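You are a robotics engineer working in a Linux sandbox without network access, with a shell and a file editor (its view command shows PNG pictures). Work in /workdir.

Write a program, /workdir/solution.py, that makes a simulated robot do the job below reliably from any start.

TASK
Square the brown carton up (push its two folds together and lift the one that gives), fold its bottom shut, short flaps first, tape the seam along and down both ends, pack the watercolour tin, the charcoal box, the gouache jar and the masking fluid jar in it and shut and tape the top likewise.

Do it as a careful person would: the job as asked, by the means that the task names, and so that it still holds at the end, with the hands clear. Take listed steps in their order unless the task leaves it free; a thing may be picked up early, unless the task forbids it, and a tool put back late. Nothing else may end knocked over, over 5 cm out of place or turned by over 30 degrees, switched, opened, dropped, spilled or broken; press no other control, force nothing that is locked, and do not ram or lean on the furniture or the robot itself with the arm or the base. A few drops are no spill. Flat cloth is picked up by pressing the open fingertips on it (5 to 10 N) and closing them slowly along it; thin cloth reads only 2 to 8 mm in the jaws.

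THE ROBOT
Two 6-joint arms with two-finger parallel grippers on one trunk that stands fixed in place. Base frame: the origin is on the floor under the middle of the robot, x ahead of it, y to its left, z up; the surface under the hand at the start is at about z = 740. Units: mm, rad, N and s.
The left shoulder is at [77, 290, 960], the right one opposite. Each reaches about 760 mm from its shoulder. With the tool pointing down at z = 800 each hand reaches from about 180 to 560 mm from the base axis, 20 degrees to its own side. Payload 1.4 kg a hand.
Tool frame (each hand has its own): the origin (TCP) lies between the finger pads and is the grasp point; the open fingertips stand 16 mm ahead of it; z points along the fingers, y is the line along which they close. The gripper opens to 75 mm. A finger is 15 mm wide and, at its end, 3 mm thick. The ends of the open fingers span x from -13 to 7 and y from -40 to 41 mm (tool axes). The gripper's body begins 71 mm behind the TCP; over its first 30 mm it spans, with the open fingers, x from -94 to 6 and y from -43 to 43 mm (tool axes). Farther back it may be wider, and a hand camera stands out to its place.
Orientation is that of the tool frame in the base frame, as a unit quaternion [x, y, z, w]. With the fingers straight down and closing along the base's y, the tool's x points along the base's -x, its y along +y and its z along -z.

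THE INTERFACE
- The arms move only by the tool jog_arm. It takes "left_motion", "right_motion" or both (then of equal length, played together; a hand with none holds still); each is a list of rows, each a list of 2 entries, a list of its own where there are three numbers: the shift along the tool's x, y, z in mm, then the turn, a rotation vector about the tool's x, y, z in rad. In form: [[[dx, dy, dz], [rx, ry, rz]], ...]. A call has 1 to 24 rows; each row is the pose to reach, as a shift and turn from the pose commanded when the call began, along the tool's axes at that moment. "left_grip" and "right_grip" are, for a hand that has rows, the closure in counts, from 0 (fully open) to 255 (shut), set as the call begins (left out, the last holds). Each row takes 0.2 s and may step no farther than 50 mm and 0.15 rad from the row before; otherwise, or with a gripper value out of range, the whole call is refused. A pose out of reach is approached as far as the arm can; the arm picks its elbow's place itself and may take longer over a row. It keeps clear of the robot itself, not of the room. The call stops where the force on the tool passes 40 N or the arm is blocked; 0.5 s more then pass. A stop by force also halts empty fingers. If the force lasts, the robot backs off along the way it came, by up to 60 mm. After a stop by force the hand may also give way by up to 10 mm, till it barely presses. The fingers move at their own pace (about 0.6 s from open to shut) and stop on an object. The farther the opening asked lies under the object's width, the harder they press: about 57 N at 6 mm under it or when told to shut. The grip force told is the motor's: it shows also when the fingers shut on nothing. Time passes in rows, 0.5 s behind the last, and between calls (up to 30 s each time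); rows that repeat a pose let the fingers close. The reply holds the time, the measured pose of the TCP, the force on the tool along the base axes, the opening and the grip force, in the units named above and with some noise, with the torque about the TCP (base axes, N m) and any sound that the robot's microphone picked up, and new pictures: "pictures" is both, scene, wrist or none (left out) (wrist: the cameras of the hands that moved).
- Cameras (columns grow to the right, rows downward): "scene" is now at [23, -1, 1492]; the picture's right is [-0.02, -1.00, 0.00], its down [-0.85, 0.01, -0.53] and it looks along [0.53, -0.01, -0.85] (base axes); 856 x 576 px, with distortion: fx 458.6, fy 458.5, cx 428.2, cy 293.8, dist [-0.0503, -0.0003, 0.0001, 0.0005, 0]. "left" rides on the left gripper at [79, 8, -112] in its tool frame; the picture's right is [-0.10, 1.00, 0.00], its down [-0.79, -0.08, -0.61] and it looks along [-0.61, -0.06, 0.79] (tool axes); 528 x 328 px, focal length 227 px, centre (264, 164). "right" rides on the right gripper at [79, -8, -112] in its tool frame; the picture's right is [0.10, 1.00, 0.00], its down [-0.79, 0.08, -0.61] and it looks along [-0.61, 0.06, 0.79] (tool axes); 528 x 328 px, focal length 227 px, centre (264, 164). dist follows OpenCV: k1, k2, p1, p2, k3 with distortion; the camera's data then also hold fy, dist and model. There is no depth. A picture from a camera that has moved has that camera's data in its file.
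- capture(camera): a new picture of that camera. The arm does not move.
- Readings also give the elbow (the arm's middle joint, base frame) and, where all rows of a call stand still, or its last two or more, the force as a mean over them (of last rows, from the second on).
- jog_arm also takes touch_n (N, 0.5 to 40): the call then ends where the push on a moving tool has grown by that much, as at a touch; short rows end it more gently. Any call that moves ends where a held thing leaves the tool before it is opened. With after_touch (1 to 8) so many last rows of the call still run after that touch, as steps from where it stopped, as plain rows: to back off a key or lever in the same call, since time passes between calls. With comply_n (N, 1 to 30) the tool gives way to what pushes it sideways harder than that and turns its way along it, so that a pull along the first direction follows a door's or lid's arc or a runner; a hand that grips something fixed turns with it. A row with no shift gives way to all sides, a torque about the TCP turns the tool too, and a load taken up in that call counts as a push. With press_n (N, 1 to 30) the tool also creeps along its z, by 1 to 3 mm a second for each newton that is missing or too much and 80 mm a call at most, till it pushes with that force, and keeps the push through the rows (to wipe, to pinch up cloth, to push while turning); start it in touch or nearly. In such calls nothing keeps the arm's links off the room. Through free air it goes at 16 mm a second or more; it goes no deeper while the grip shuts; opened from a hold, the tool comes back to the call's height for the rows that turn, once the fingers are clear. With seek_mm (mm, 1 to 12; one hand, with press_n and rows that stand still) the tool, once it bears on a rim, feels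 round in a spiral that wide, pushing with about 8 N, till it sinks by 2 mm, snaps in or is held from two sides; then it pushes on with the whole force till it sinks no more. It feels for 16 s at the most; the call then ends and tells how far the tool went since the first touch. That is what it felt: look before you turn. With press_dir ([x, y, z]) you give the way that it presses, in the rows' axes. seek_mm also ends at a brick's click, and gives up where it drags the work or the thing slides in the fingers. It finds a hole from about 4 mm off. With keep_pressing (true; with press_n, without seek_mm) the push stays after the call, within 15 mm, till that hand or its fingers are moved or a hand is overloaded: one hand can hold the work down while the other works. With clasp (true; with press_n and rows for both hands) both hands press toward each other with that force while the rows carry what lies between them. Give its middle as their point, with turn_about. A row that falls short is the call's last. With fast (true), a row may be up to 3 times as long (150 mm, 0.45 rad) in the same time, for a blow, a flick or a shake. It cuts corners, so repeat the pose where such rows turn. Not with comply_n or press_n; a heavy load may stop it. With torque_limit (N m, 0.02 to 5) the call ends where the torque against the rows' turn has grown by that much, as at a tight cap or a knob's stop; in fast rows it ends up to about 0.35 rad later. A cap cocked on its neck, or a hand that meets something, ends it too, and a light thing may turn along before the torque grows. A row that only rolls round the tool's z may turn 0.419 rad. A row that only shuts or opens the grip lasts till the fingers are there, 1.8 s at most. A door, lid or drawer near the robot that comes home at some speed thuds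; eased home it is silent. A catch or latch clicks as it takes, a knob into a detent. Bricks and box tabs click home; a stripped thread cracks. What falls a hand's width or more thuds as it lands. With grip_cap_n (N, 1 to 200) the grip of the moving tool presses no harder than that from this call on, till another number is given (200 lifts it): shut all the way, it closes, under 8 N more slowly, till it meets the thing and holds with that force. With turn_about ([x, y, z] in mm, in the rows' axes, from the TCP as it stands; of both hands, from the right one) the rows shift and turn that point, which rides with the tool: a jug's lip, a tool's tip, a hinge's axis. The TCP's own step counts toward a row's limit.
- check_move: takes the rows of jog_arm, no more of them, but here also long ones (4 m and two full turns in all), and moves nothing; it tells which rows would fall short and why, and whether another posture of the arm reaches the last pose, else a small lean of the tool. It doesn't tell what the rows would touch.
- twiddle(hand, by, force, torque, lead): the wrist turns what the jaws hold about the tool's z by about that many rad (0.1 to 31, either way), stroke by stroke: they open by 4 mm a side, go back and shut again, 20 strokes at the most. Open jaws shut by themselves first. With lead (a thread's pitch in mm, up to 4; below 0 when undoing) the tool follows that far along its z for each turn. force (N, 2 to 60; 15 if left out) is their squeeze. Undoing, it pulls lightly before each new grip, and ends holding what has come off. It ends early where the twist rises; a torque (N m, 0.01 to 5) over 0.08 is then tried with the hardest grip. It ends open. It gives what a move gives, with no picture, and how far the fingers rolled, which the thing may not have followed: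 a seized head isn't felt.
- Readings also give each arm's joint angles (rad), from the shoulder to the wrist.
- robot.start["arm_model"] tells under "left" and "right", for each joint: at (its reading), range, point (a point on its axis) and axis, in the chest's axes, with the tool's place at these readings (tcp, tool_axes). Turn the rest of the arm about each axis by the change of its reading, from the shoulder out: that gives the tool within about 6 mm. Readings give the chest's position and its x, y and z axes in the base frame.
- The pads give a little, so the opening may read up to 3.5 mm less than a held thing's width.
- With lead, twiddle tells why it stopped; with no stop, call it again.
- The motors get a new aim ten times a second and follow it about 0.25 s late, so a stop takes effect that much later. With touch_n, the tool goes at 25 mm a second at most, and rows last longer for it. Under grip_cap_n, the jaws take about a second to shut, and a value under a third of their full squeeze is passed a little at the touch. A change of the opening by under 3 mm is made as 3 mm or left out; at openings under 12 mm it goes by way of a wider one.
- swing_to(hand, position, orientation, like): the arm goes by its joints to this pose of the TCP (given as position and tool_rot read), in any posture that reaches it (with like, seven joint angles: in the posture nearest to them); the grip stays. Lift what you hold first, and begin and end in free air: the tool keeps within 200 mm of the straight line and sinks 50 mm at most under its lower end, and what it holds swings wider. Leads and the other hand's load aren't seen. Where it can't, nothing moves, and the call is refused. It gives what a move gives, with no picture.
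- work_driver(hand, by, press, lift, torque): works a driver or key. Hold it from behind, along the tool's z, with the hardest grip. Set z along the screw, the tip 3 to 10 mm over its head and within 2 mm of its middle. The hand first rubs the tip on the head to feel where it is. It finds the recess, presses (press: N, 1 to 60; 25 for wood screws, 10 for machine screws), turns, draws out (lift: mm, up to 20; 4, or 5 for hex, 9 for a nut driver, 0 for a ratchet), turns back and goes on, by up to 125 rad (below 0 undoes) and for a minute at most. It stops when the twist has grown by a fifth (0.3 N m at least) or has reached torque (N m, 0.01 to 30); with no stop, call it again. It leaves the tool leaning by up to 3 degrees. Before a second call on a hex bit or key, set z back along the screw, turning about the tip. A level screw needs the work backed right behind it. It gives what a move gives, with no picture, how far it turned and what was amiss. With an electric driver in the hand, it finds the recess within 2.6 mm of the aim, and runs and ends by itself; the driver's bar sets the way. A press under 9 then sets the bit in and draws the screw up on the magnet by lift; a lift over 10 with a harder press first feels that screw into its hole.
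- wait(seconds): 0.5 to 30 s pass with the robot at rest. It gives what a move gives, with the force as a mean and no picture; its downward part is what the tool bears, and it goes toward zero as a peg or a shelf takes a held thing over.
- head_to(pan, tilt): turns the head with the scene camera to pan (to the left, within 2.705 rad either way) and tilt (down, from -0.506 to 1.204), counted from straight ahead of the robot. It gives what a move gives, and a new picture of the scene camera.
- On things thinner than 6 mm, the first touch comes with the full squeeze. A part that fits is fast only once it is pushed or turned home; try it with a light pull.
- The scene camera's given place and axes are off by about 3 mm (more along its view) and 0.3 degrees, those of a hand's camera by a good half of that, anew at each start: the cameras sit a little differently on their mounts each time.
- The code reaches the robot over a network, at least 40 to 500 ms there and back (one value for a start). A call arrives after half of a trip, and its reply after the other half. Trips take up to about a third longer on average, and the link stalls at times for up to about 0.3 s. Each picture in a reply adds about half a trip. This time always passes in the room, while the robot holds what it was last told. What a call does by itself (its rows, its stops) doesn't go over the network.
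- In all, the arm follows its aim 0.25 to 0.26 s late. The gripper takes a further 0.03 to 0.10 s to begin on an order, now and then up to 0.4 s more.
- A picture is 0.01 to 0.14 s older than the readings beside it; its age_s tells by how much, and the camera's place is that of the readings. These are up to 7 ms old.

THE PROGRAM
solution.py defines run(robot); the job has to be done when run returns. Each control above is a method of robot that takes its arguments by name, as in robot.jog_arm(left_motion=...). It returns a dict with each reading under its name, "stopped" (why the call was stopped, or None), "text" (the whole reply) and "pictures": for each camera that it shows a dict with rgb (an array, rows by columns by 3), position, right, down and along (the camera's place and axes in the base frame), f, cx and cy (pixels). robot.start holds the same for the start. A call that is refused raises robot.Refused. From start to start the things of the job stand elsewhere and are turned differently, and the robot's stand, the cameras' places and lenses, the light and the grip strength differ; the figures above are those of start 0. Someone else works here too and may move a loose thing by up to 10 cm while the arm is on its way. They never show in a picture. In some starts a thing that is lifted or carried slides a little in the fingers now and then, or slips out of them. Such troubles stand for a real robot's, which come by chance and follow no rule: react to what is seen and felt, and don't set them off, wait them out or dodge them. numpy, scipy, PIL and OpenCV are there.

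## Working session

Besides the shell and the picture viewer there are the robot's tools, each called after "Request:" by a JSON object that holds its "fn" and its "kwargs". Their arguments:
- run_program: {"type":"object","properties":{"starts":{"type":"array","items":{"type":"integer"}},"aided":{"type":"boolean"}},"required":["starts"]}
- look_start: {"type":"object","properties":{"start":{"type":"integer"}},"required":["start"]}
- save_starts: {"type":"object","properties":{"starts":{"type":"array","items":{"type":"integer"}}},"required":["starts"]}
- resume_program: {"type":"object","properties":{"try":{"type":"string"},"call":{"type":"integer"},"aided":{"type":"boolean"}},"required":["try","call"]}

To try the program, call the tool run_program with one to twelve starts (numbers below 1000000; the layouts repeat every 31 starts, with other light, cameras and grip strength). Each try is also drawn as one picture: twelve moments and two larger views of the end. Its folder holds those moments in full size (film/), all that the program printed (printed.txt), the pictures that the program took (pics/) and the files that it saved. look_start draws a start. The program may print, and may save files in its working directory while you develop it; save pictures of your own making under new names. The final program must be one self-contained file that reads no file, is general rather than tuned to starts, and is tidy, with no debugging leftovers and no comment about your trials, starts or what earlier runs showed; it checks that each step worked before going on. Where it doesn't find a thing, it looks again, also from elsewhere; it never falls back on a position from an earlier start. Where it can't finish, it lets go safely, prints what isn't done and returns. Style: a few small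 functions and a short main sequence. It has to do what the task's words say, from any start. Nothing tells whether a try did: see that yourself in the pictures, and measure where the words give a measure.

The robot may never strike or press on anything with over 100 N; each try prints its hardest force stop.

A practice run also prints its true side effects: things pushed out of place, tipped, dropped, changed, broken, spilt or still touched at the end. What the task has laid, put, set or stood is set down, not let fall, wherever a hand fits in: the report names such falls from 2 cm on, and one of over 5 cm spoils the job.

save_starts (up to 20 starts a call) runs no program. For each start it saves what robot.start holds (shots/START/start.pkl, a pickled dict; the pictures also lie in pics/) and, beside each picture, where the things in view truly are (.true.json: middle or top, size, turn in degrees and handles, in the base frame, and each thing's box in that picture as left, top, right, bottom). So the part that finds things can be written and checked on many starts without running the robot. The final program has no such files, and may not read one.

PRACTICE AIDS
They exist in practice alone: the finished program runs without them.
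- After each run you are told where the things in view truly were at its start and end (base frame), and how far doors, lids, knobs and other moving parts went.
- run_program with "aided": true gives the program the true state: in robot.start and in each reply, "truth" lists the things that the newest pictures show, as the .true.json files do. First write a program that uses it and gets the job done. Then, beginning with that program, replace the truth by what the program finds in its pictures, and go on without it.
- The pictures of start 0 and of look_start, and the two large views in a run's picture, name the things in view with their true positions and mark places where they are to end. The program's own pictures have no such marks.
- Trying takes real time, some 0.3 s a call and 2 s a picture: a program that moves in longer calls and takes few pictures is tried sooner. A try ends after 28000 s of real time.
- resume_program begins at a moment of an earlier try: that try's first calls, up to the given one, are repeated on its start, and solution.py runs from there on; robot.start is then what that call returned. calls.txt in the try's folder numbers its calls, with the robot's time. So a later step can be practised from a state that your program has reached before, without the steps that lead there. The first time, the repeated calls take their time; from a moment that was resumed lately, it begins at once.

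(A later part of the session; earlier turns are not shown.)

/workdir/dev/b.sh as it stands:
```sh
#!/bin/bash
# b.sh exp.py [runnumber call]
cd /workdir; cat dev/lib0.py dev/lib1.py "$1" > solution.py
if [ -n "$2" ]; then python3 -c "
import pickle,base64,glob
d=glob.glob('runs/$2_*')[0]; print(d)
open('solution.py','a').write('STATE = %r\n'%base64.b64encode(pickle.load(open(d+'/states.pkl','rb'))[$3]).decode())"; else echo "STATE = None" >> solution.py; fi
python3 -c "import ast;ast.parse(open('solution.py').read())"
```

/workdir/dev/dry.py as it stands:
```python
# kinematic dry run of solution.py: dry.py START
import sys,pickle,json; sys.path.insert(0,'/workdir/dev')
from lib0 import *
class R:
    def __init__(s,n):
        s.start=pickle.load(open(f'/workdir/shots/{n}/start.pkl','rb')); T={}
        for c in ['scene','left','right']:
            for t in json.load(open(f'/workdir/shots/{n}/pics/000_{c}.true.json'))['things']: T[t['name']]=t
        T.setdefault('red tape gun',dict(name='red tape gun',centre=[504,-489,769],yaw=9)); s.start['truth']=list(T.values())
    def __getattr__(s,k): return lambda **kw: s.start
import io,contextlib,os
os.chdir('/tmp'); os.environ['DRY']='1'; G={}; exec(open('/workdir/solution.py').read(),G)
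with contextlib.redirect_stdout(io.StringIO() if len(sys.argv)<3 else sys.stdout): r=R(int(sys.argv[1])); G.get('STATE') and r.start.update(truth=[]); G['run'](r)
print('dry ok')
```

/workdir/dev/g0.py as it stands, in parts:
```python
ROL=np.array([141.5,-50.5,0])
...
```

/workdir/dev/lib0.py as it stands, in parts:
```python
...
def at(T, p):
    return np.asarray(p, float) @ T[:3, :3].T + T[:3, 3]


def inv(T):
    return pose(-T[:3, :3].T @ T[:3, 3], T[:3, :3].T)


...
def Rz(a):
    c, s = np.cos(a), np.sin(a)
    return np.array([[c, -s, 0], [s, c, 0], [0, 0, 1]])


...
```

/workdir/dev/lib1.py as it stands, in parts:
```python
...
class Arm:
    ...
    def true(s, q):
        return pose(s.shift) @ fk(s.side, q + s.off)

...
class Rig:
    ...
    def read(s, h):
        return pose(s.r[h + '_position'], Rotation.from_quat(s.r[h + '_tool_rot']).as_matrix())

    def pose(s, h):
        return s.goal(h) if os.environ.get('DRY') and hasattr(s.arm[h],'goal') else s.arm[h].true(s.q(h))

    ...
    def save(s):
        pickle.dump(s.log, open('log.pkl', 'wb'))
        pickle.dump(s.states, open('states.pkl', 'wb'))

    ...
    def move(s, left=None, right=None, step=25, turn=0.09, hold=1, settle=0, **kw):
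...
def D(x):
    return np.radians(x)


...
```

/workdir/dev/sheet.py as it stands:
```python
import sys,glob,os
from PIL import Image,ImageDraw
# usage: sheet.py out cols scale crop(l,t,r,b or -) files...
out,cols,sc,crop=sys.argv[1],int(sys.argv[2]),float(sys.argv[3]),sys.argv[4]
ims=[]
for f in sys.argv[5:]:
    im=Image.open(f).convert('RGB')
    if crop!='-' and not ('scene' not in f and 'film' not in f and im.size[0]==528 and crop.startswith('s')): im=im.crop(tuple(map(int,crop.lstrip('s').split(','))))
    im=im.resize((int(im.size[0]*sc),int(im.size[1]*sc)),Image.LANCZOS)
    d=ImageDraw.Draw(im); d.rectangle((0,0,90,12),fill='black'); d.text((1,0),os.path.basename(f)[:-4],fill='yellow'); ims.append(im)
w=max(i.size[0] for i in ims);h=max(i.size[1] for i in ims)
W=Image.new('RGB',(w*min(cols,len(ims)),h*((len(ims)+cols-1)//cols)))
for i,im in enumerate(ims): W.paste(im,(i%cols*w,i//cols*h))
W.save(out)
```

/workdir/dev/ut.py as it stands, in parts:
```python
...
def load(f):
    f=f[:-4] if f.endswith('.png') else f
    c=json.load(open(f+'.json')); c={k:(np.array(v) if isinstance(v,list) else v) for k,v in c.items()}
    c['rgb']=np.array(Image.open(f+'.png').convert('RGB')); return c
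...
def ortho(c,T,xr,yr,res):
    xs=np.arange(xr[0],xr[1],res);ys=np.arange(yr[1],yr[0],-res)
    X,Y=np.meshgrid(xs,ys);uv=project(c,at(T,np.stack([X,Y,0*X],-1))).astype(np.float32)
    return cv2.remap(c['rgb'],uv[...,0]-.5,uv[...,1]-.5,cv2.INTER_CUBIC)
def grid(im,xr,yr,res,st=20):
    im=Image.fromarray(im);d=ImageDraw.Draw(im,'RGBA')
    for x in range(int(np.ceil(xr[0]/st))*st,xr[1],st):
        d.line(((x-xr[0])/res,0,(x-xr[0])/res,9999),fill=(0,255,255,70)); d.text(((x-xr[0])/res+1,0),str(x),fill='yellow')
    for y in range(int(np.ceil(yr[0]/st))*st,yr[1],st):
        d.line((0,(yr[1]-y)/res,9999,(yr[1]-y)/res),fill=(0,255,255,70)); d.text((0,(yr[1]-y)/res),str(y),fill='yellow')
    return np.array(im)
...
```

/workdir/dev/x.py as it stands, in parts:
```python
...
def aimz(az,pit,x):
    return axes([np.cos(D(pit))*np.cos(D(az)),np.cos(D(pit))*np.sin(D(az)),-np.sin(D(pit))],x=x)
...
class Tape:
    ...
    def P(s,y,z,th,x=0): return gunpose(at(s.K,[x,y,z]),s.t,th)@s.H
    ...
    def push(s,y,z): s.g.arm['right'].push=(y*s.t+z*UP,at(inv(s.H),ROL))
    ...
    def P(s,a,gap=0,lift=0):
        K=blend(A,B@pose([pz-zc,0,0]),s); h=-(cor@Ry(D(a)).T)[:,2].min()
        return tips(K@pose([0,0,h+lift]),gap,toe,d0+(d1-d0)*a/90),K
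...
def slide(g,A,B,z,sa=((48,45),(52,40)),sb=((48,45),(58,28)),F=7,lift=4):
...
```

Request:
{"fn": "resume_program", "kwargs": {"try": "058_start1", "call": 197, "aided": true}}

```text
start 1: the program ran to its end; ended at 424 s after 23 calls; force stops 0; side effects: kit carton back bottom is still touched; kit gun is still touched; picture: runs/059_start1/film.png
truly, at the start (base frame, mm): brown carton middle [402.0, -53.0, 742.0], turned -97.0 degrees; watercolour tin middle [436.0, 133.0, 751.0], turned 90.0 degrees; brown carton inside top [358.0, -48.0, 813.0], turned -97.0 degrees; charcoal box middle [624.0, 222.0, 753.0], turned 26.0 degrees; gouache jar middle [421.0, 218.0, 761.0], turned 131.0 degrees; masking fluid jar middle [577.0, 105.0, 761.0], turned -72.0 degrees; brown carton back bottom flap middle [300.0, -182.0, 751.0], turned to 0.0 degrees (shut 90.0, open 0.0); brown carton front bottom flap middle [317.0, -43.0, 742.0], turned to 0.0 degrees (shut 90.0, open 0.0); brown carton left bottom flap middle [324.0, -14.0, 748.0], turned to 0.0 degrees (shut 90.0, open 0.0); brown carton back wall middle [386.0, -192.0, 751.0], turned to 178.0 degrees (shut 90.0, open 0.0); brown carton left wall middle [406.0, -23.0, 748.0], turned to 2.0 degrees (shut 90.0, open 0.0); brown carton left top flap middle [488.0, -33.0, 748.0], turned to 0.0 degrees (shut 90.0, open 0.0); brown carton back top flap middle [472.0, -202.0, 751.0], turned to 0.0 degrees (shut 90.0, open 0.0); brown carton front top flap middle [488.0, -63.0, 742.0], turned to 0.0 degrees (shut 90.0, open 0.0)
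truly, at the end (base frame, mm): brown carton middle [378.0, -136.0, 861.0], turned -32.0 degrees; watercolour tin middle [437.0, 135.0, 751.0], turned 90.0 degrees; brown carton inside top [416.0, -76.0, 906.0], turned -32.0 degrees; charcoal box middle [624.0, 222.0, 753.0], turned 26.0 degrees; gouache jar middle [421.0, 218.0, 761.0], turned 131.0 degrees; masking fluid jar middle [577.0, 105.0, 761.0], turned -72.0 degrees; brown carton back bottom flap middle [437.0, -46.0, 912.0], turned to 90.3 degrees (shut 90.0, open 0.0); brown carton left bottom flap middle [361.0, -41.0, 908.0], turned to 90.0 degrees (shut 90.0, open 0.0); brown carton back wall middle [457.0, -16.0, 861.0], turned to 90.8 degrees (shut 90.0, open 0.0); red tape gun middle [531.0, -157.0, 1125.0], turned -170.0 degrees; brown carton front bottom flap middle [397.0, -106.0, 912.0], turned to 90.2 degrees (shut 90.0, open 0.0); brown carton left wall middle [331.0, -21.0, 861.0], turned to 89.2 degrees (shut 90.0, open 0.0); brown carton right bottom flap middle [473.0, -111.0, 908.0], turned to 90.0 degrees (shut 90.0, open 0.0); brown carton back top flap middle [457.0, -15.0, 775.0], turned to -1.2 degrees (shut 90.0, open 0.0); brown carton left top flap middle [332.0, -22.0, 779.0], turned to 0.9 degrees (shut 90.0, open 0.0); brown carton front top flap middle [379.0, -135.0, 775.0], turned to 2.0 degrees (shut 90.0, open 0.0)
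truly, parts that move: brown carton back bottom flap turns from 90 (shut) to 0 (open) degrees: 0 at the start, 0 to 90.3 on the way, 90.3 at the end; brown carton front bottom flap turns from 90 (shut) to 0 (open) degrees: 0 at the start, 0 to 90.3 on the way, 90.2 at the end; brown carton left bottom flap turns from 90 (shut) to 0 (open) degrees: 0 at the start, 0 to 90 on the way, 90 at the end; brown carton back wall turns from 90 (shut) to 0 (open) degrees: 178 at the start, 90.8 to 178 on the way, 90.8 at the end; brown carton left wall turns from 90 (shut) to 0 (open) degrees: 2 at the start, 2 to 89.2 on the way, 89.2 at the end; brown carton left top flap turns from 90 (shut) to 0 (open) degrees: 0 at the start, 0 to 1 on the way, 0.9 at the end; brown carton back top flap turns from 90 (shut) to 0 (open) degrees: 0 at the start, -1.2 to 0 on the way, -1.2 at the end; brown carton front top flap turns from 90 (shut) to 0 (open) degrees: 0 at the start, 0 to 2 on the way, 2 at the end
(112, -77, -50) [ -5. 109. -79.] [ 2.  4. -5.] None
(112, -77, -45) [ -4. 108. -78.] [ 0.  3. -5.] None
(112, -77, -40) [  2. 112. -72.] [-1.  6. -3.] None
(112, -77, -35) [  8. 117. -68.] [-0.  5. -2.] None
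(112, -77, -30) [ 14. 120. -61.] [-1.  7. -2.] None
(112, -77, -25) [ 19. 122. -55.] [-2.  6. -1.] None
(112, -77, -20) [ 26. 120. -47.] [-1.  6. -2.] None
(112, -77, -15) [ 31. 119. -40.] [0. 5. 0.] None
(112, -77, -10) [ 38. 117. -35.] [-2.  7.  2.] None
(112, -77, -5) [ 40. 118. -32.] [-2.  7.  3.] None
(135, -75, -45) [ -7. 136. -87.] [-2. -3. -4.] None
(-50, 12, 0) [ -4. -42.  10.] [-0. -2.  2.] rip
(-75, 12, 0) [ -3. -60.  10.] [-1.  2. -2.] None
(-95, 12, 0) [ -2. -83.  10.] [-1.  2. -2.] rip
(-100, 25, 0) [ -6. -98.  14.] [ 3. -3. -3.] None
(-98, 12, 0) [ -5. -94.  10.] [ 1. -3.  2.] rip
(-75, 12, 0) [ -2. -76.  10.] [ 1. -2.  2.] rip
(-50, 12, 0) [ -3. -51.  11.] [ 1. -2.  2.] rip
```

```bash
cd /workdir/dev; rm -f a.png; P=../runs/059_start1/pics; python3 sheet.py a.png 3 1.7 s330,200,600,420 $(ls $P/*scene.png | tail -3)
```

```text
(no output)
```

View /workdir/dev/a.png

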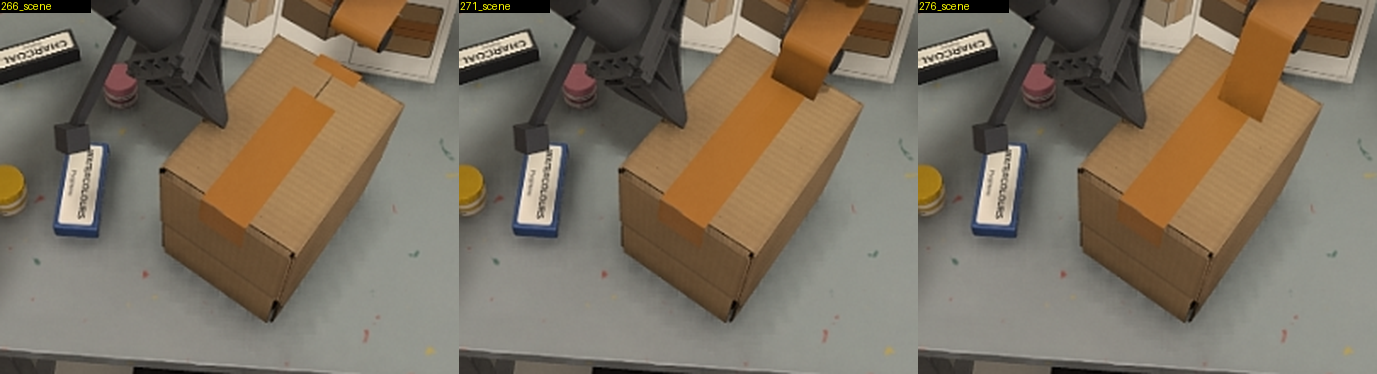

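```bash
cd /workdir
python3 - <<'E'
import pickle,glob
for r in ('044','046','057','058','059'):
    L=pickle.load(open(glob.glob(f'runs/{r}_*')[0]+'/log.pkl','rb'))
    print(r,[(i,l[2].get('heard')) for i,l in enumerate(L) if l[2].get('heard')],len(L))
E
cat runs/046_start1/printed.txt | cut -c1-120; ls runs/046_start1/pics/*.png runs/058_start1/film | tr '\n' ' '
```

```text
044 [] 6
046 [(8, 'snap'), (9, 'snap')] 14
057 [(0, 'rip'), (1, 'rip, rip'), (4, 'rip'), (9, 'snap')] 14
058 [(0, 'rip, rip'), (1, 'rip'), (2, 'rip'), (10, 'rip'), (16, 'snap')] 17
059 [(12, 'snap'), (14, 'rip'), (16, 'rip'), (19, 'rip'), (20, 'rip'), (21, 'rip')] 23
(112, 10) 171 roller [ -1. 113.   4.] th -25 F [1.0, 1.1, -4.5] FL [0.4, -0.2, 0.5]     b_f:90 f_f:90 l_f:90 lw:88 [None
(124, 0) 172 roller [ -2. 123. -10.] th -24 F [2.3, 3.9, -2.3] FL [-0.1, 0.5, -0.2]     b_f:90 f_f:90 l_f:90 lw:88 [None
(131, -25) 173 roller [ -4. 130. -29.] th -24 F [-0.5, -2.5, -4.4] FL [0.2, 0.9, 1.2]     b_f:90 f_f:90 l_f:90 lw:88 r_f
(135, -50) 174 roller [ -4. 138. -53.] th -23 F [0.7, 0.0, -2.8] FL [-0.9, 0.1, 0.8]     b_f:90 f_f:90 l_f:90 lw:88 r_f:
(137, -75) 175 roller [ -2. 142. -77.] th -23 F [-0.1, 0.1, -2.8] FL [0.2, -0.2, 0.7]     b_f:90 f_f:90 l_f:90 lw:88 r_f
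(125, -76) 176 roller [ -4. 130. -80.] th -26 F [0.5, 0.8, -2.6] FL [-0.8, -0.3, 0.5]     b_f:90 f_f:90 l_f:90 lw:88 r_f
(119, -76) 177 roller [ -5. 125. -82.] th -28 F [-1.3, -3.8, -5.8] FL [-0.1, -0.3, 0.6]     b_f:90 f_f:90 l_f:90 lw:88 r
(113, -76) 178 roller [ -5. 120. -81.] th -30 F [-0.3, -2.1, -4.9] FL [0.0, -0.1, 1.5]     b_f:90 f_f:90 l_f:90 lw:88 [N
(107, -76) 179 roller [ -5. 110. -92.] th -31 F [2.2, 4.2, -3.5] FL [-0.1, 0.9, 2.0]     b_f:90 f_f:90 l_f:90 lw:88 r_f:
away 181 roller [  -8. -202.   77.] th 0 F [1.2, 0.8, -2.8] FL [0.4, -0.5, 0.4]     b_f:90 f_f:90 l_f:90 lw:88 r_f:90 [[
runs/046_start1/pics/224_left.png runs/046_start1/pics/225_scene.png runs/046_start1/pics/226_scene.png runs/046_start1/pics/227_scene.png runs/046_start1/pics/228_scene.png runs/046_start1/pics/229_scene.png runs/046_start1/pics/230_scene.png runs/046_start1/pics/231_scene.png runs/046_start1/pics/232_scene.png runs/046_start1/pics/233_scene.png runs/046_start1/pics/234_left.png runs/046_start1/pics/235_scene.png runs/046_start1/pics/236_left.png runs/046_start1/pics/238_left.png  runs/058_start1/film: 00_339s.png 01_339s.png 02_357s.png 03_357s.png 04_357s.png 05_357s.png 06_379s.png 07_379s.png 08_379s.png 09_379s.png 10_379s.png 11_379s.png 
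```

```bash
cd /workdir/dev; cat > t4.py <<'E'
import pickle,sys,glob
exec(open('lib0.py').read()); exec(open('lib1.py').read()); exec(open('g0.py').read())
for r,rng in (('059',range(0,11)),('057',range(4,10))):
    d=glob.glob(f'../runs/{r}_*')[0]; L=pickle.load(open(d+'/log.pkl','rb')); S=pickle.load(open(d+'/states.pkl','rb')); m=pickle.loads(S[min(S)])['mem']
    for i in rng:
        R=L[i][2]; T=Arm('right').true(np.delete(R['right_joint angles'],2)); G=inv(m['K'])@T@inv(m['H'])
        print(r,i,'th %d'%np.degrees(np.arctan2(G[1,0],-G[2,0])),'roller',at(G,ROL),'blade',at(G,ROL+[-17,26,0]),'corner in gun',at(inv(G),[0,99,0]),'axis',G[:3,2]*57,R.get('heard'),[(t['centre'],t['yaw'],t['tilt']) for t in R.get('truth',[]) if 'gun' in t['name']])
E
python3 t4.py; rm -f a.png; ls ../runs/018_start1/pics/*.png | tr '\n' ' '; ls ../runs/056_start1/pics/*.png | tr '\n' ' '
```

```text
059 0 th -50 roller [ -4.8 108.5 -79. ] blade [ -4.8 104.9 -48.1] corner in gun [98.1 16.2 -4.7] axis [-57.    0.9   0.2] None [([255.0, 27.0, 961.0], -33.0, 90)]
059 1 th -45 roller [ -4.3 108.3 -77.9] blade [ -4.1 102.1 -47.4] corner in gun [93.4 11.5 -3.8] axis [-57.    0.4   0.4] None [([263.0, 20.0, 968.0], -33.0, 90)]
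059 2 th -40 roller [  2.  112.2 -71.9] blade [  1.6 103.4 -42.1] corner in gun [95.2  6.1  1.1] axis [-57.   -0.3  -0.7] None [([271.0, 19.0, 980.0], -31.0, 91)]
059 3 th -34 roller [  7.8 117.1 -67.6] blade [  6.9 105.5 -38.8] corner in gun [96.2  3.1  5.5] axis [-57.   -0.7  -2.1] None [([279.0, 16.0, 989.0], -28.0, 92)]
059 4 th -29 roller [ 13.5 119.8 -61.1] blade [ 12.2 105.6 -33.5] corner in gun [98.  -2.  10.5] axis [-56.9  -1.   -3.1] None [([289.0, 13.0, 998.0], -25.0, 93)]
059 5 th -24 roller [ 19.5 122.3 -54.8] blade [ 17.7 105.6 -28.7] corner in gun [99.7 -6.5 15.5] axis [-56.8  -1.2  -4.5] None [([300.0, 9.0, 1006.0], -21.0, 95)]
059 6 th -19 roller [ 26.4 120.5 -47.4] blade [ 24.2 101.7 -22.8] corner in gun [101.5 -14.   21.8] axis [-56.7  -1.1  -5.9] None [([313.0, 4.0, 1015.0], -14.0, 96)]
059 7 th -14 roller [ 31.3 118.7 -40.3] blade [ 28.9  97.9 -17.4] corner in gun [103.9 -20.9  26.4] axis [-56.5  -1.3  -7.2] None [([326.0, -2.0, 1021.0], -5.0, 98)]
059 8 th -10 roller [ 38.3 116.9 -35.5] blade [ 35.9  94.3 -14.3] corner in gun [104.7 -26.7  33.5] axis [-56.4  -1.5  -7.8] None [([340.0, -4.0, 1025.0], 8.0, 98)]
059 9 th -5 roller [ 39.5 118.4 -32.3] blade [ 37.5  94.  -13.1] corner in gun [105.6 -28.9  35. ] axis [-56.4  -1.8  -8.3] None [([350.0, -9.0, 1027.0], 28.0, 99)]
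059 10 th -35 roller [ -6.4 132.9 -94.3] blade [ -4.9 121.7 -65.4] corner in gun [84.4 32.1 -1.8] axis [-56.9  -1.4   2.3] None [([265.0, 20.0, 961.0], -35.0, 88)]
057 4 th -52 roller [ -8.5 108.7 -44.5] blade [ -7.5 106.2 -13.5] corner in gun [121.7  -9.3  -7.1] axis [-57.    0.7   1.9] rip [([251.0, 29.0, 993.0], -34.0, 88)]
057 5 th -52 roller [ -5.3 109.3 -73.8] blade [ -4.7 107.  -42.8] corner in gun [104.7  14.4  -4. ] axis [-57.    0.6   1.1] None [([251.0, 31.0, 963.0], -34.0, 89)]
057 6 th -52 roller [ -3.5 109.1 -78.3] blade [ -3.3 106.7 -47.4] corner in gun [101.7  17.8  -3.1] axis [-57.    0.6   0.4] None [([251.0, 31.0, 959.0], -33.0, 90)]
057 7 th -52 roller [ -3.5 109.1 -78.3] blade [ -3.3 106.7 -47.4] corner in gun [101.7  17.8  -3.1] axis [-57.    0.6   0.4] None [([251.0, 31.0, 959.0], -33.0, 90)]
057 8 th -45 roller [  1.6 108.2 -70.8] blade [  0.8 102.2 -40.3] corner in gun [98.6  6.7 -0.1] axis [-57.    0.7  -1.2] None [([264.0, 23.0, 975.0], -32.0, 91)]
057 9 th -36 roller [ 14.3 110.2 -56.9] blade [ 12.3  99.2 -27.9] corner in gun [101.5  -7.4  10.4] axis [-56.9   0.5  -3.8] snap [([284.0, 17.0, 998.0], -27.0, 94)]
../runs/018_start1/pics/000_left.png ../runs/018_start1/pics/000_right.png ../runs/018_start1/pics/000_scene.png ../runs/018_start1/pics/001_scene.png ../runs/018_start1/pics/005_right.png ../runs/018_start1/pics/008_right.png ../runs/018_start1/pics/008_scene.png ../runs/018_start1/pics/009_scene.png ../runs/018_start1/pics/010_scene.png ../runs/018_start1/pics/015_scene.png ../runs/018_start1/pics/024_right.png ../runs/018_start1/pics/024_scene.png ../runs/018_start1/pics/025_scene.png ../runs/018_start1/pics/026_scene.png ../runs/056_start1/pics/162_scene.png ../runs/056_start1/pics/164_scene.png ../runs/056_start1/pics/178_scene.png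 ../runs/056_start1/pics/191_right.png ../runs/056_start1/pics/191_scene.png ../runs/056_start1/pics/198_right.png ../runs/056_start1/pics/198_scene.png ../runs/056_start1/pics/199_scene.png ../runs/056_start1/pics/202_left.png ../runs/056_start1/pics/202_scene.png ../runs/056_start1/pics/207_scene.png ../runs/056_start1/pics/211_scene.png ../runs/056_start1/pics/217_scene.png ../runs/056_start1/pics/219_scene.png ../runs/056_start1/pics/225_left.png ../runs/056_start1/pics/225_scene.png ../runs/056_start1/pics/231_scene.png ../runs/056_start1/pics/234_scene.png ../runs/056_start1/pics/241_scene.png ../runs/056_start1/pics/242_scene.png 
```

```bash
cd /workdir/dev; cat > e35.py <<'E'

def main(g):
    K=g.mem['K']; T=Tape(g,K); P,st,push=T.P,T.st,T.push
    def now(): return at(inv(K)@g.pose('right')@inv(T.H),ROL)
    def go(y,z,th,fy,fz,**kw):
        push(fy,fz); g.move(right=P(y,z,th,3),step=5,turn=.05,**kw); G=inv(K)@g.pose('right')@inv(T.H); print((y,z,th),now().round(),at(G,ROL+[-17,26,0]).round(),(K[:3,:3].T@g.r['right_contact_force']).round(),g.r.get('heard'))
    for th in (-50,-45,-42,-39,-36,-33,-30,-27,-24,-20):
        go(112,-62,th,-2.5,0)
        if 'snap' in g.r.get('heard',''): break
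    go(135,-60,-45,0,0); go(140,50,-25,0,0); go(0,80,0,0,0,pictures='scene'); go(-100,80,0,0,0,pictures='scene')
E
cat g0.py e35.py > x.py; ./b.sh dev/x.py 058 196; python3 dry.py 1 v | grep -E "ERR|ok|Err" | cut -c1-300
```

```text
runs/058_start1
dry ok
```

Request:
{"fn": "resume_program", "kwargs": {"try": "058_start1", "call": 196, "aided": true}}

```text
start 1: the program ran to its end; ended at 417 s after 16 calls; force stops 0; side effects: kit carton back bottom is still touched; kit gun is still touched; picture: runs/060_start1/film.png
truly, at the start (base frame, mm): brown carton middle [402.0, -53.0, 742.0], turned -97.0 degrees; watercolour tin middle [436.0, 133.0, 751.0], turned 90.0 degrees; brown carton inside top [358.0, -48.0, 813.0], turned -97.0 degrees; charcoal box middle [624.0, 222.0, 753.0], turned 26.0 degrees; gouache jar middle [421.0, 218.0, 761.0], turned 131.0 degrees; masking fluid jar middle [577.0, 105.0, 761.0], turned -72.0 degrees; brown carton back bottom flap middle [300.0, -182.0, 751.0], turned to 0.0 degrees (shut 90.0, open 0.0); brown carton front bottom flap middle [317.0, -43.0, 742.0], turned to 0.0 degrees (shut 90.0, open 0.0); brown carton left bottom flap middle [324.0, -14.0, 748.0], turned to 0.0 degrees (shut 90.0, open 0.0); brown carton back wall middle [386.0, -192.0, 751.0], turned to 178.0 degrees (shut 90.0, open 0.0); brown carton left wall middle [406.0, -23.0, 748.0], turned to 2.0 degrees (shut 90.0, open 0.0); brown carton left top flap middle [488.0, -33.0, 748.0], turned to 0.0 degrees (shut 90.0, open 0.0); brown carton back top flap middle [472.0, -202.0, 751.0], turned to 0.0 degrees (shut 90.0, open 0.0); brown carton front top flap middle [488.0, -63.0, 742.0], turned to 0.0 degrees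 (shut 90.0, open 0.0)
truly, at the end (base frame, mm): brown carton middle [378.0, -136.0, 861.0], turned -33.0 degrees; watercolour tin middle [437.0, 135.0, 751.0], turned 90.0 degrees; brown carton inside top [416.0, -75.0, 906.0], turned -33.0 degrees; charcoal box middle [624.0, 222.0, 753.0], turned 26.0 degrees; gouache jar middle [421.0, 218.0, 761.0], turned 131.0 degrees; masking fluid jar middle [577.0, 105.0, 761.0], turned -72.0 degrees; brown carton back bottom flap middle [437.0, -46.0, 912.0], turned to 90.3 degrees (shut 90.0, open 0.0); brown carton left bottom flap middle [361.0, -41.0, 908.0], turned to 90.0 degrees (shut 90.0, open 0.0); brown carton back wall middle [457.0, -16.0, 861.0], turned to 90.8 degrees (shut 90.0, open 0.0); red tape gun middle [534.0, -152.0, 1125.0], turned -175.0 degrees; brown carton front bottom flap middle [397.0, -106.0, 912.0], turned to 90.1 degrees (shut 90.0, open 0.0); brown carton left wall middle [331.0, -21.0, 861.0], turned to 89.2 degrees (shut 90.0, open 0.0); brown carton right bottom flap middle [473.0, -111.0, 908.0], turned to 90.0 degrees (shut 90.0, open 0.0); brown carton back top flap middle [457.0, -15.0, 775.0], turned to -1.0 degrees (shut 90.0, open 0.0); brown carton left top flap middle [332.0, -21.0, 779.0], turned to 0.9 degrees (shut 90.0, open 0.0); brown carton front top flap middle [378.0, -135.0, 775.0], turned to 1.8 degrees (shut 90.0, open 0.0)
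truly, parts that move: brown carton back bottom flap turns from 90 (shut) to 0 (open) degrees: 0 at the start, 0 to 90.3 on the way, 90.3 at the end; brown carton front bottom flap turns from 90 (shut) to 0 (open) degrees: 0 at the start, 0 to 90.3 on the way, 90.1 at the end; brown carton left bottom flap turns from 90 (shut) to 0 (open) degrees: 0 at the start, 0 to 90 on the way, 90 at the end; brown carton back wall turns from 90 (shut) to 0 (open) degrees: 178 at the start, 90.8 to 178 on the way, 90.8 at the end; brown carton left wall turns from 90 (shut) to 0 (open) degrees: 2 at the start, 2 to 89.2 on the way, 89.2 at the end; brown carton left top flap turns from 90 (shut) to 0 (open) degrees: 0 at the start, 0 to 1 on the way, 0.9 at the end; brown carton back top flap turns from 90 (shut) to 0 (open) degrees: 0 at the start, -1 to 0 on the way, -1 at the end; brown carton front top flap turns from 90 (shut) to 0 (open) degrees: 0 at the start, 0 to 1.8 on the way, 1.8 at the end
(112, -62, -50) [ -2. 109. -65.] [ -2. 105. -34.] [ 0.  2. -6.] None
(112, -62, -45) [ -1. 109. -66.] [ -1. 103. -35.] [ 0.  2. -6.] None
(112, -62, -42) [ -2. 109. -66.] [ -2. 101. -36.] [-0.  3. -6.] None
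(112, -62, -39) [  1. 109. -61.] [  1. 100. -31.] [ 0.  3. -4.] None
(112, -62, -36) [  5. 111. -58.] [  4. 100. -29.] [ 0.  5. -4.] None
(112, -62, -33) [  7. 113. -56.] [  6. 101. -28.] [-1.  4. -4.] None
(112, -62, -30) [ 10. 115. -52.] [ 10. 101. -25.] [ 0.  3. -4.] None
(112, -62, -27) [ 14. 116. -50.] [ 13. 100. -23.] [-1.  4. -2.] None
(112, -62, -24) [ 15. 118. -48.] [ 14. 100. -22.] [-1.  5. -2.] None
(112, -62, -20) [ 19. 116. -42.] [ 17.  97. -18.] [-1.  5. -1.] None
(135, -60, -45) [ -4. 135. -71.] [ -3. 129. -41.] [-2. -1. -5.] None
(140, 50, -25) [ -3. 140.  40.] [ -3. 124.  67.] [-1. -0. -6.] None
(0, 80, 0) [-4.  2. 67.] [ -4. -25.  84.] [-1.  2. -6.] snap
(-100, 80, 0) [ -2. -97.  70.] [  -2. -123.   86.] [-1.  4. -6.] None
```

```bash
cd /workdir/dev; rm -f a.png; P=../runs/060_start1/pics; python3 sheet.py a.png 3 2 s330,200,600,420 $(ls $P/*scene.png | tail -2)
```

```text
(no output)
```

View /workdir/dev/a.png

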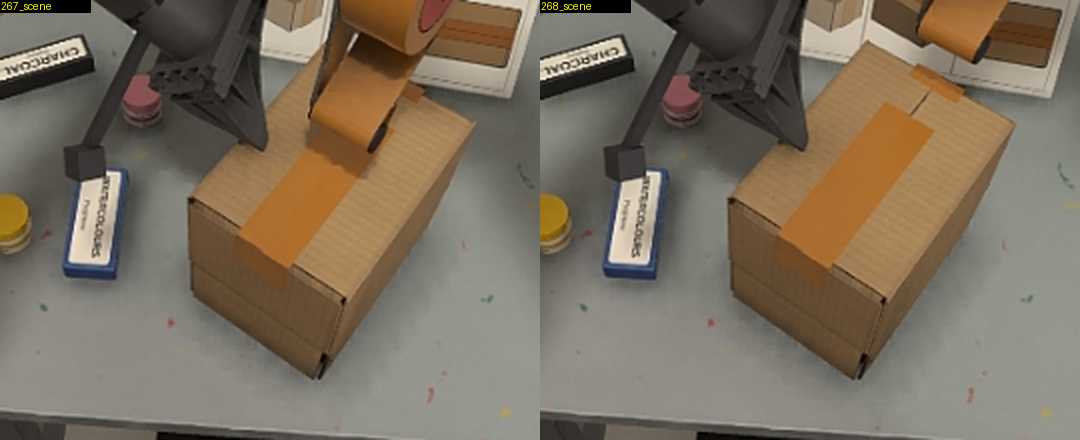

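```bash
cd /workdir/dev; cat > t4.py <<'E'
import pickle,sys,glob
exec(open('lib0.py').read()); exec(open('lib1.py').read()); exec(open('g0.py').read())
for r in sys.argv[1:]:
    d=glob.glob(f'../runs/{r}_*')[0]; L=pickle.load(open(d+'/log.pkl','rb')); S=pickle.load(open(d+'/states.pkl','rb')); m=pickle.loads(S[min(S)])['mem']
    K=m.get('K',pose([424,-92,914],Rz(D(-7))))
    for i in range(len(L)):
        R=L[i][2]; T=Arm('right').true(np.delete(R['right_joint angles'],2)); G=inv(K)@T@inv(m['H'])
        print(r,min(S)+i,'th %d'%np.degrees(np.arctan2(G[1,0],-G[2,0])),'roller',at(G,ROL).round(),'blade',at(G,ROL+[-17,26,0]).round(),R.get('heard') or '')
E
python3 t4.py 042 043 045 046 | awk '{printf "%s | ", $0} NR%2==0{print ""}'; rm -f a.png; python3 sheet.py a.png 2 1.5 - ../runs/056_start1/pics/198_right.png ../runs/018_start1/pics/005_right.png
```

```text
042 160 th -1 roller [-2.  7. 10.] blade [ -1. -18.  27.]  | 042 161 th -1 roller [-2.  7. 10.] blade [ -1. -18.  28.]  | 
043 160 th -1 roller [-2.  7. 10.] blade [ -1. -18.  27.]  | 043 161 th -1 roller [-2.  8. 10.] blade [ -1. -18.  28.]  | 
043 162 th -1 roller [-2.  7. 10.] blade [ -1. -18.  27.]  | 043 163 th -16 roller [ 0. 23. 10.] blade [ 0.  3. 34.] rip | 
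043 164 th -16 roller [ 0. 23. 10.] blade [ 0.  3. 34.] rip | 043 165 th -25 roller [-1. 57. 10.] blade [-0. 41. 36.] rip | 
043 166 th -25 roller [-1. 57. 10.] blade [-0. 41. 36.] rip | 043 167 th -30 roller [-2. 82. 10.] blade [-1. 69. 38.] rip | 
043 168 th -30 roller [-2. 82. 10.] blade [-1. 69. 38.] rip | 043 169 th -31 roller [-0. 99.  9.] blade [-0. 86. 37.] rip | 
043 170 th -31 roller [-0. 99.  9.] blade [-0. 86. 37.] rip | 043 171 th -30 roller [ -3. 114.  -1.] blade [ -3. 101.  27.]  | 
043 172 th -30 roller [ -3. 114.  -1.] blade [ -3. 101.  27.]  | 043 173 th -31 roller [ -4. 116. -18.] blade [ -3. 103.  10.]  | 
043 174 th -31 roller [ -4. 116. -18.] blade [ -3. 103.  10.]  | 043 175 th -31 roller [ -3. 112. -28.] blade [-3. 99.  0.] snap | 
043 176 th -31 roller [ -3. 112. -28.] blade [-3. 99.  0.] snap | 043 177 th -31 roller [ -2. 112. -30.] blade [-2. 99. -2.]  | 
043 178 th -31 roller [ -2. 112. -30.] blade [-2. 99. -2.]  | 043 179 th -31 roller [ -1. 112. -29.] blade [-1. 99. -1.]  | 
043 180 th -31 roller [ -1. 112. -29.] blade [-1. 99. -1.]  | 043 181 th -30 roller [  0. 112. -29.] blade [-1. 98. -1.]  | 
043 182 th -30 roller [  0. 112. -29.] blade [-1. 98. -1.]  | 043 183 th -13 roller [  4. 119. -24.] blade [ 3. 98. -1.]  | 
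043 184 th -13 roller [  4. 119. -24.] blade [ 3. 98. -1.]  | 043 185 th 7 roller [  8. 160. -21.] blade [  7. 132.  -7.]  | 
043 186 th 7 roller [  8. 160. -21.] blade [  7. 132.  -7.]  | 043 187 th 0 roller [ -5. 157. -29.] blade [ -5. 131. -11.]  | 
043 188 th 0 roller [ -5. 157. -29.] blade [ -5. 131. -11.]  | Traceback (most recent call last):
  File "/workdir/dev/t4.py", line 4, in <module>
    d=glob.glob(f'../runs/{r}_*')[0]; L=pickle.load(open(d+'/log.pkl','rb')); S=pickle.load(open(d+'/states.pkl','rb')); m=pickle.loads(S[min(S)])['mem']
                                                                                                                                          ~~~^^^
ValueError: min() iterable argument is empty
```

View /workdir/dev/a.png

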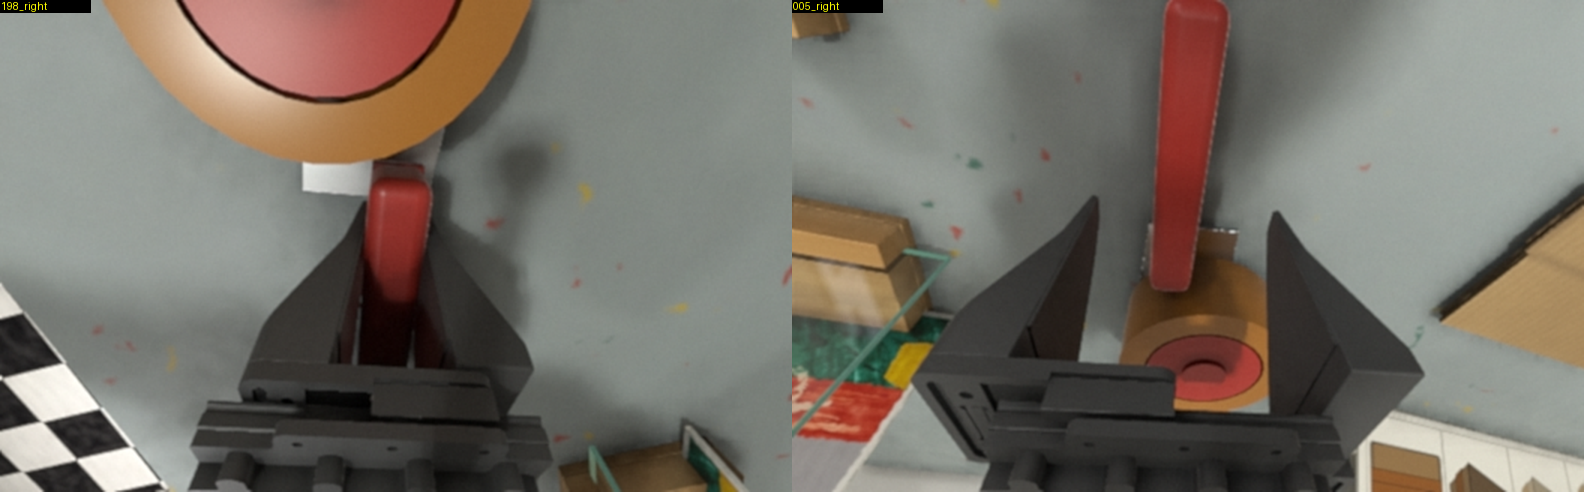

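```bash
cd /workdir/dev; cat > e35.py <<'E'

def main(g):
    K=g.mem['K']; T=Tape(g,K); P,st,push=T.P,T.st,T.push
    def now(): return at(inv(K)@g.pose('right')@inv(T.H),ROL)
    def go(y,z,th,fy,fz,**kw):
        push(fy,fz); g.move(right=P(y,z,th,3),step=5,turn=.05,**kw); G=inv(K)@g.pose('right')@inv(T.H); print((y,z,th),now().round(),at(G,ROL+[-17,26,0]).round(),(K[:3,:3].T@g.r['right_contact_force']).round(),g.r.get('heard'))
    go(122,-22,-56,0,0); go(122,-66,-45,0,0)
    for th in (-42,-39,-36,-33,-30):
        go(112,-64,th,-2.5,-2)
        if 'snap' in g.r.get('heard',''): break
    go(135,-60,-45,0,0); go(140,20,-35,0,0); go(140,50,-25,0,0); go(120,60,-25,0,0); go(90,70,-15,0,0);  go(60,80,-10,0,0); go(30,80,0,0,0); go(0,80,0,0,0); go(-100,80,0,0,0,pictures='scene')
E
cat g0.py e35.py > x.py; ./b.sh dev/x.py 058 193; python3 dry.py 1 v | grep -E "ERR|ok|Err" | cut -c1-300; cat ut.py
```

```text
runs/058_start1
dry ok
import sys,json,pickle,glob,os; sys.path.insert(0,'/workdir/dev')
from lib0 import *
from PIL import Image,ImageDraw
np.set_printoptions(precision=2,suppress=True,linewidth=200)
def load(f):
    f=f[:-4] if f.endswith('.png') else f
    c=json.load(open(f+'.json')); c={k:(np.array(v) if isinstance(v,list) else v) for k,v in c.items()}
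    c['rgb']=np.array(Image.open(f+'.png').convert('RGB')); return c
def project(c,P):
    d=np.asarray(P,float)-c['position']; z=d@c['along']; x=d@c['right']/z; y=d@c['down']/z
    if 'dist' in c:
        k1,k2,p1,p2,k3=c['dist']; r=x*x+y*y; g=1+r*(k1+r*(k2+r*k3))
        x,y=x*g+2*p1*x*y+p2*(r+2*x*x),y*g+p1*(r+2*y*y)+2*p2*x*y
    return np.stack([c['cx']+c['f']*x,c['cy']+c.get('fy',c['f'])*y],-1)
def ortho(c,T,xr,yr,res):
    xs=np.arange(xr[0],xr[1],res);ys=np.arange(yr[1],yr[0],-res)
    X,Y=np.meshgrid(xs,ys);uv=project(c,at(T,np.stack([X,Y,0*X],-1))).astype(np.float32)
    return cv2.remap(c['rgb'],uv[...,0]-.5,uv[...,1]-.5,cv2.INTER_CUBIC)
def grid(im,xr,yr,res,st=20):
    im=Image.fromarray(im);d=ImageDraw.Draw(im,'RGBA')
    for x in range(int(np.ceil(xr[0]/st))*st,xr[1],st):
        d.line(((x-xr[0])/res,0,(x-xr[0])/res,9999),fill=(0,255,255,70)); d.text(((x-xr[0])/res+1,0),str(x),fill='yellow')
    for y in range(int(np.ceil(yr[0]/st))*st,yr[1],st):
        d.line((0,(yr[1]-y)/res,9999,(yr[1]-y)/res),fill=(0,255,255,70)); d.text((0,(yr[1]-y)/res),str(y),fill='yellow')
    return np.array(im)
SIDE={'left':1,'right':-1}
def read(r,h): return pose(r[h+'_position'],Rotation.from_quat(r[h+'_tool_rot']).as_matrix())
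def jac(s,q):
    T=fk(s,q);J=[]
    for i in range(6):
        d=np.zeros(6);d[i]=1e-5;U=fk(s,q+d);J.append(np.r_[(U[:3,3]-T[:3,3])/1000,rotvec(U[:3,:3]@T[:3,:3].T)]/1e-5)
    return np.array(J).T
def last(): return sorted(glob.glob('/workdir/runs/*start*'))[-1]
```

Request:
{"fn": "resume_program", "kwargs": {"try": "058_start1", "call": 193, "aided": true}}

```text
start 1: the program ran to its end; ended at 411 s after 16 calls; force stops 0; side effects: kit carton back bottom is still touched; kit gun is still touched; picture: runs/061_start1/film.png
truly, at the start (base frame, mm): brown carton middle [402.0, -53.0, 742.0], turned -97.0 degrees; watercolour tin middle [436.0, 133.0, 751.0], turned 90.0 degrees; brown carton inside top [358.0, -48.0, 813.0], turned -97.0 degrees; charcoal box middle [624.0, 222.0, 753.0], turned 26.0 degrees; gouache jar middle [421.0, 218.0, 761.0], turned 131.0 degrees; masking fluid jar middle [577.0, 105.0, 761.0], turned -72.0 degrees; brown carton back bottom flap middle [300.0, -182.0, 751.0], turned to 0.0 degrees (shut 90.0, open 0.0); brown carton front bottom flap middle [317.0, -43.0, 742.0], turned to 0.0 degrees (shut 90.0, open 0.0); brown carton left bottom flap middle [324.0, -14.0, 748.0], turned to 0.0 degrees (shut 90.0, open 0.0); brown carton back wall middle [386.0, -192.0, 751.0], turned to 178.0 degrees (shut 90.0, open 0.0); brown carton left wall middle [406.0, -23.0, 748.0], turned to 2.0 degrees (shut 90.0, open 0.0); brown carton left top flap middle [488.0, -33.0, 748.0], turned to 0.0 degrees (shut 90.0, open 0.0); brown carton back top flap middle [472.0, -202.0, 751.0], turned to 0.0 degrees (shut 90.0, open 0.0); brown carton front top flap middle [488.0, -63.0, 742.0], turned to 0.0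 degrees (shut 90.0, open 0.0)
truly, at the end (base frame, mm): brown carton middle [378.0, -136.0, 861.0], turned -33.0 degrees; watercolour tin middle [437.0, 135.0, 751.0], turned 90.0 degrees; brown carton inside top [416.0, -75.0, 906.0], turned -33.0 degrees; charcoal box middle [624.0, 222.0, 753.0], turned 26.0 degrees; gouache jar middle [421.0, 218.0, 761.0], turned 131.0 degrees; masking fluid jar middle [577.0, 105.0, 761.0], turned -72.0 degrees; brown carton back bottom flap middle [437.0, -46.0, 912.0], turned to 90.3 degrees (shut 90.0, open 0.0); brown carton left bottom flap middle [361.0, -40.0, 908.0], turned to 90.0 degrees (shut 90.0, open 0.0); brown carton back wall middle [457.0, -16.0, 861.0], turned to 90.8 degrees (shut 90.0, open 0.0); red tape gun middle [534.0, -153.0, 1125.0], turned -170.0 degrees; brown carton front bottom flap middle [397.0, -106.0, 912.0], turned to 90.2 degrees (shut 90.0, open 0.0); brown carton left wall middle [331.0, -21.0, 861.0], turned to 89.2 degrees (shut 90.0, open 0.0); brown carton right bottom flap middle [473.0, -111.0, 908.0], turned to 90.0 degrees (shut 90.0, open 0.0); brown carton back top flap middle [457.0, -15.0, 775.0], turned to -1.1 degrees (shut 90.0, open 0.0); brown carton left top flap middle [332.0, -21.0, 779.0], turned to 0.9 degrees (shut 90.0, open 0.0); brown carton front top flap middle [378.0, -135.0, 775.0], turned to 1.9 degrees (shut 90.0, open 0.0)
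truly, parts that move: brown carton back bottom flap turns from 90 (shut) to 0 (open) degrees: 0 at the start, 0 to 90.3 on the way, 90.3 at the end; brown carton front bottom flap turns from 90 (shut) to 0 (open) degrees: 0 at the start, 0 to 90.3 on the way, 90.2 at the end; brown carton left bottom flap turns from 90 (shut) to 0 (open) degrees: 0 at the start, 0 to 90 on the way, 90 at the end; brown carton back wall turns from 90 (shut) to 0 (open) degrees: 178 at the start, 90.8 to 178 on the way, 90.8 at the end; brown carton left wall turns from 90 (shut) to 0 (open) degrees: 2 at the start, 2 to 89.2 on the way, 89.2 at the end; brown carton left top flap turns from 90 (shut) to 0 (open) degrees: 0 at the start, 0 to 1 on the way, 0.9 at the end; brown carton back top flap turns from 90 (shut) to 0 (open) degrees: 0 at the start, -1.1 to 0 on the way, -1.1 at the end; brown carton front top flap turns from 90 (shut) to 0 (open) degrees: 0 at the start, 0 to 1.9 on the way, 1.9 at the end
(122, -22, -56) [ -1. 122. -32.] [  0. 122.  -0.] [-2. -2. -4.] None
(122, -66, -45) [ -2. 123. -72.] [ -1. 116. -42.] [ 2.  1. -4.] None
(112, -64, -42) [ -8. 111. -74.] [ -7. 103. -44.] [ 1.  5. -3.] None
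(112, -64, -39) [ -5. 116. -73.] [ -4. 106. -44.] [ 0.  3. -3.] None
(112, -64, -36) [ -1. 119. -72.] [ -0. 108. -43.] [-0.  6. -3.] None
(112, -64, -33) [  2. 122. -69.] [  2. 109. -40.] [-1.  5. -3.] None
(112, -64, -30) [  4. 124. -67.] [  4. 109. -39.] [-1.  6. -2.] None
(135, -60, -45) [ -4. 135. -72.] [ -3. 128. -42.] [-2. -2. -4.] None
(140, 20, -35) [ -2. 140.  13.] [ -1. 128.  41.] [-0.  1. -6.] None
(140, 50, -25) [ -5. 139.  41.] [ -4. 123.  68.] [-0.  1. -5.] None
(120, 60, -25) [ -5. 121.  50.] [ -4. 105.  76.] [-0.  1. -6.] None
(90, 70, -15) [-4. 91. 55.] [-3. 70. 78.] [-2. -0. -6.] None
(60, 80, -10) [-4. 62. 66.] [-3. 39. 87.] [-2.  0. -6.] snap
(30, 80, 0) [-3. 31. 67.] [-3.  5. 84.] [-2.  1. -5.] None
(0, 80, 0) [-2.  2. 69.] [ -2. -24.  85.] [-2.  2. -7.] None
(-100, 80, 0) [ -2. -98.  70.] [  -2. -124.   86.] [-2.  4. -6.] None
```

```bash
cd /workdir/dev; rm -f a.png; python3 - <<'E'
from ut import *
K=pose([416,-75,914],Rz(np.radians(57)))
W=K@pose([0,103,0],np.array([[-1,0,0],[0,0,1],[0,1,0.]]).T)
o=[]
for r in ('057','060','061'):
    c=load(sorted(glob.glob(f'../runs/{r}_start1/pics/*scene.png'))[-1 if r!='057' else -2])
    o.append(grid(ortho(c,W,(-80,80),(-110,20),.4),(-80,80),(-110,20),.4))
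Image.fromarray(np.hstack(o)).save('a.png')
E
```

```text
(no output)
```

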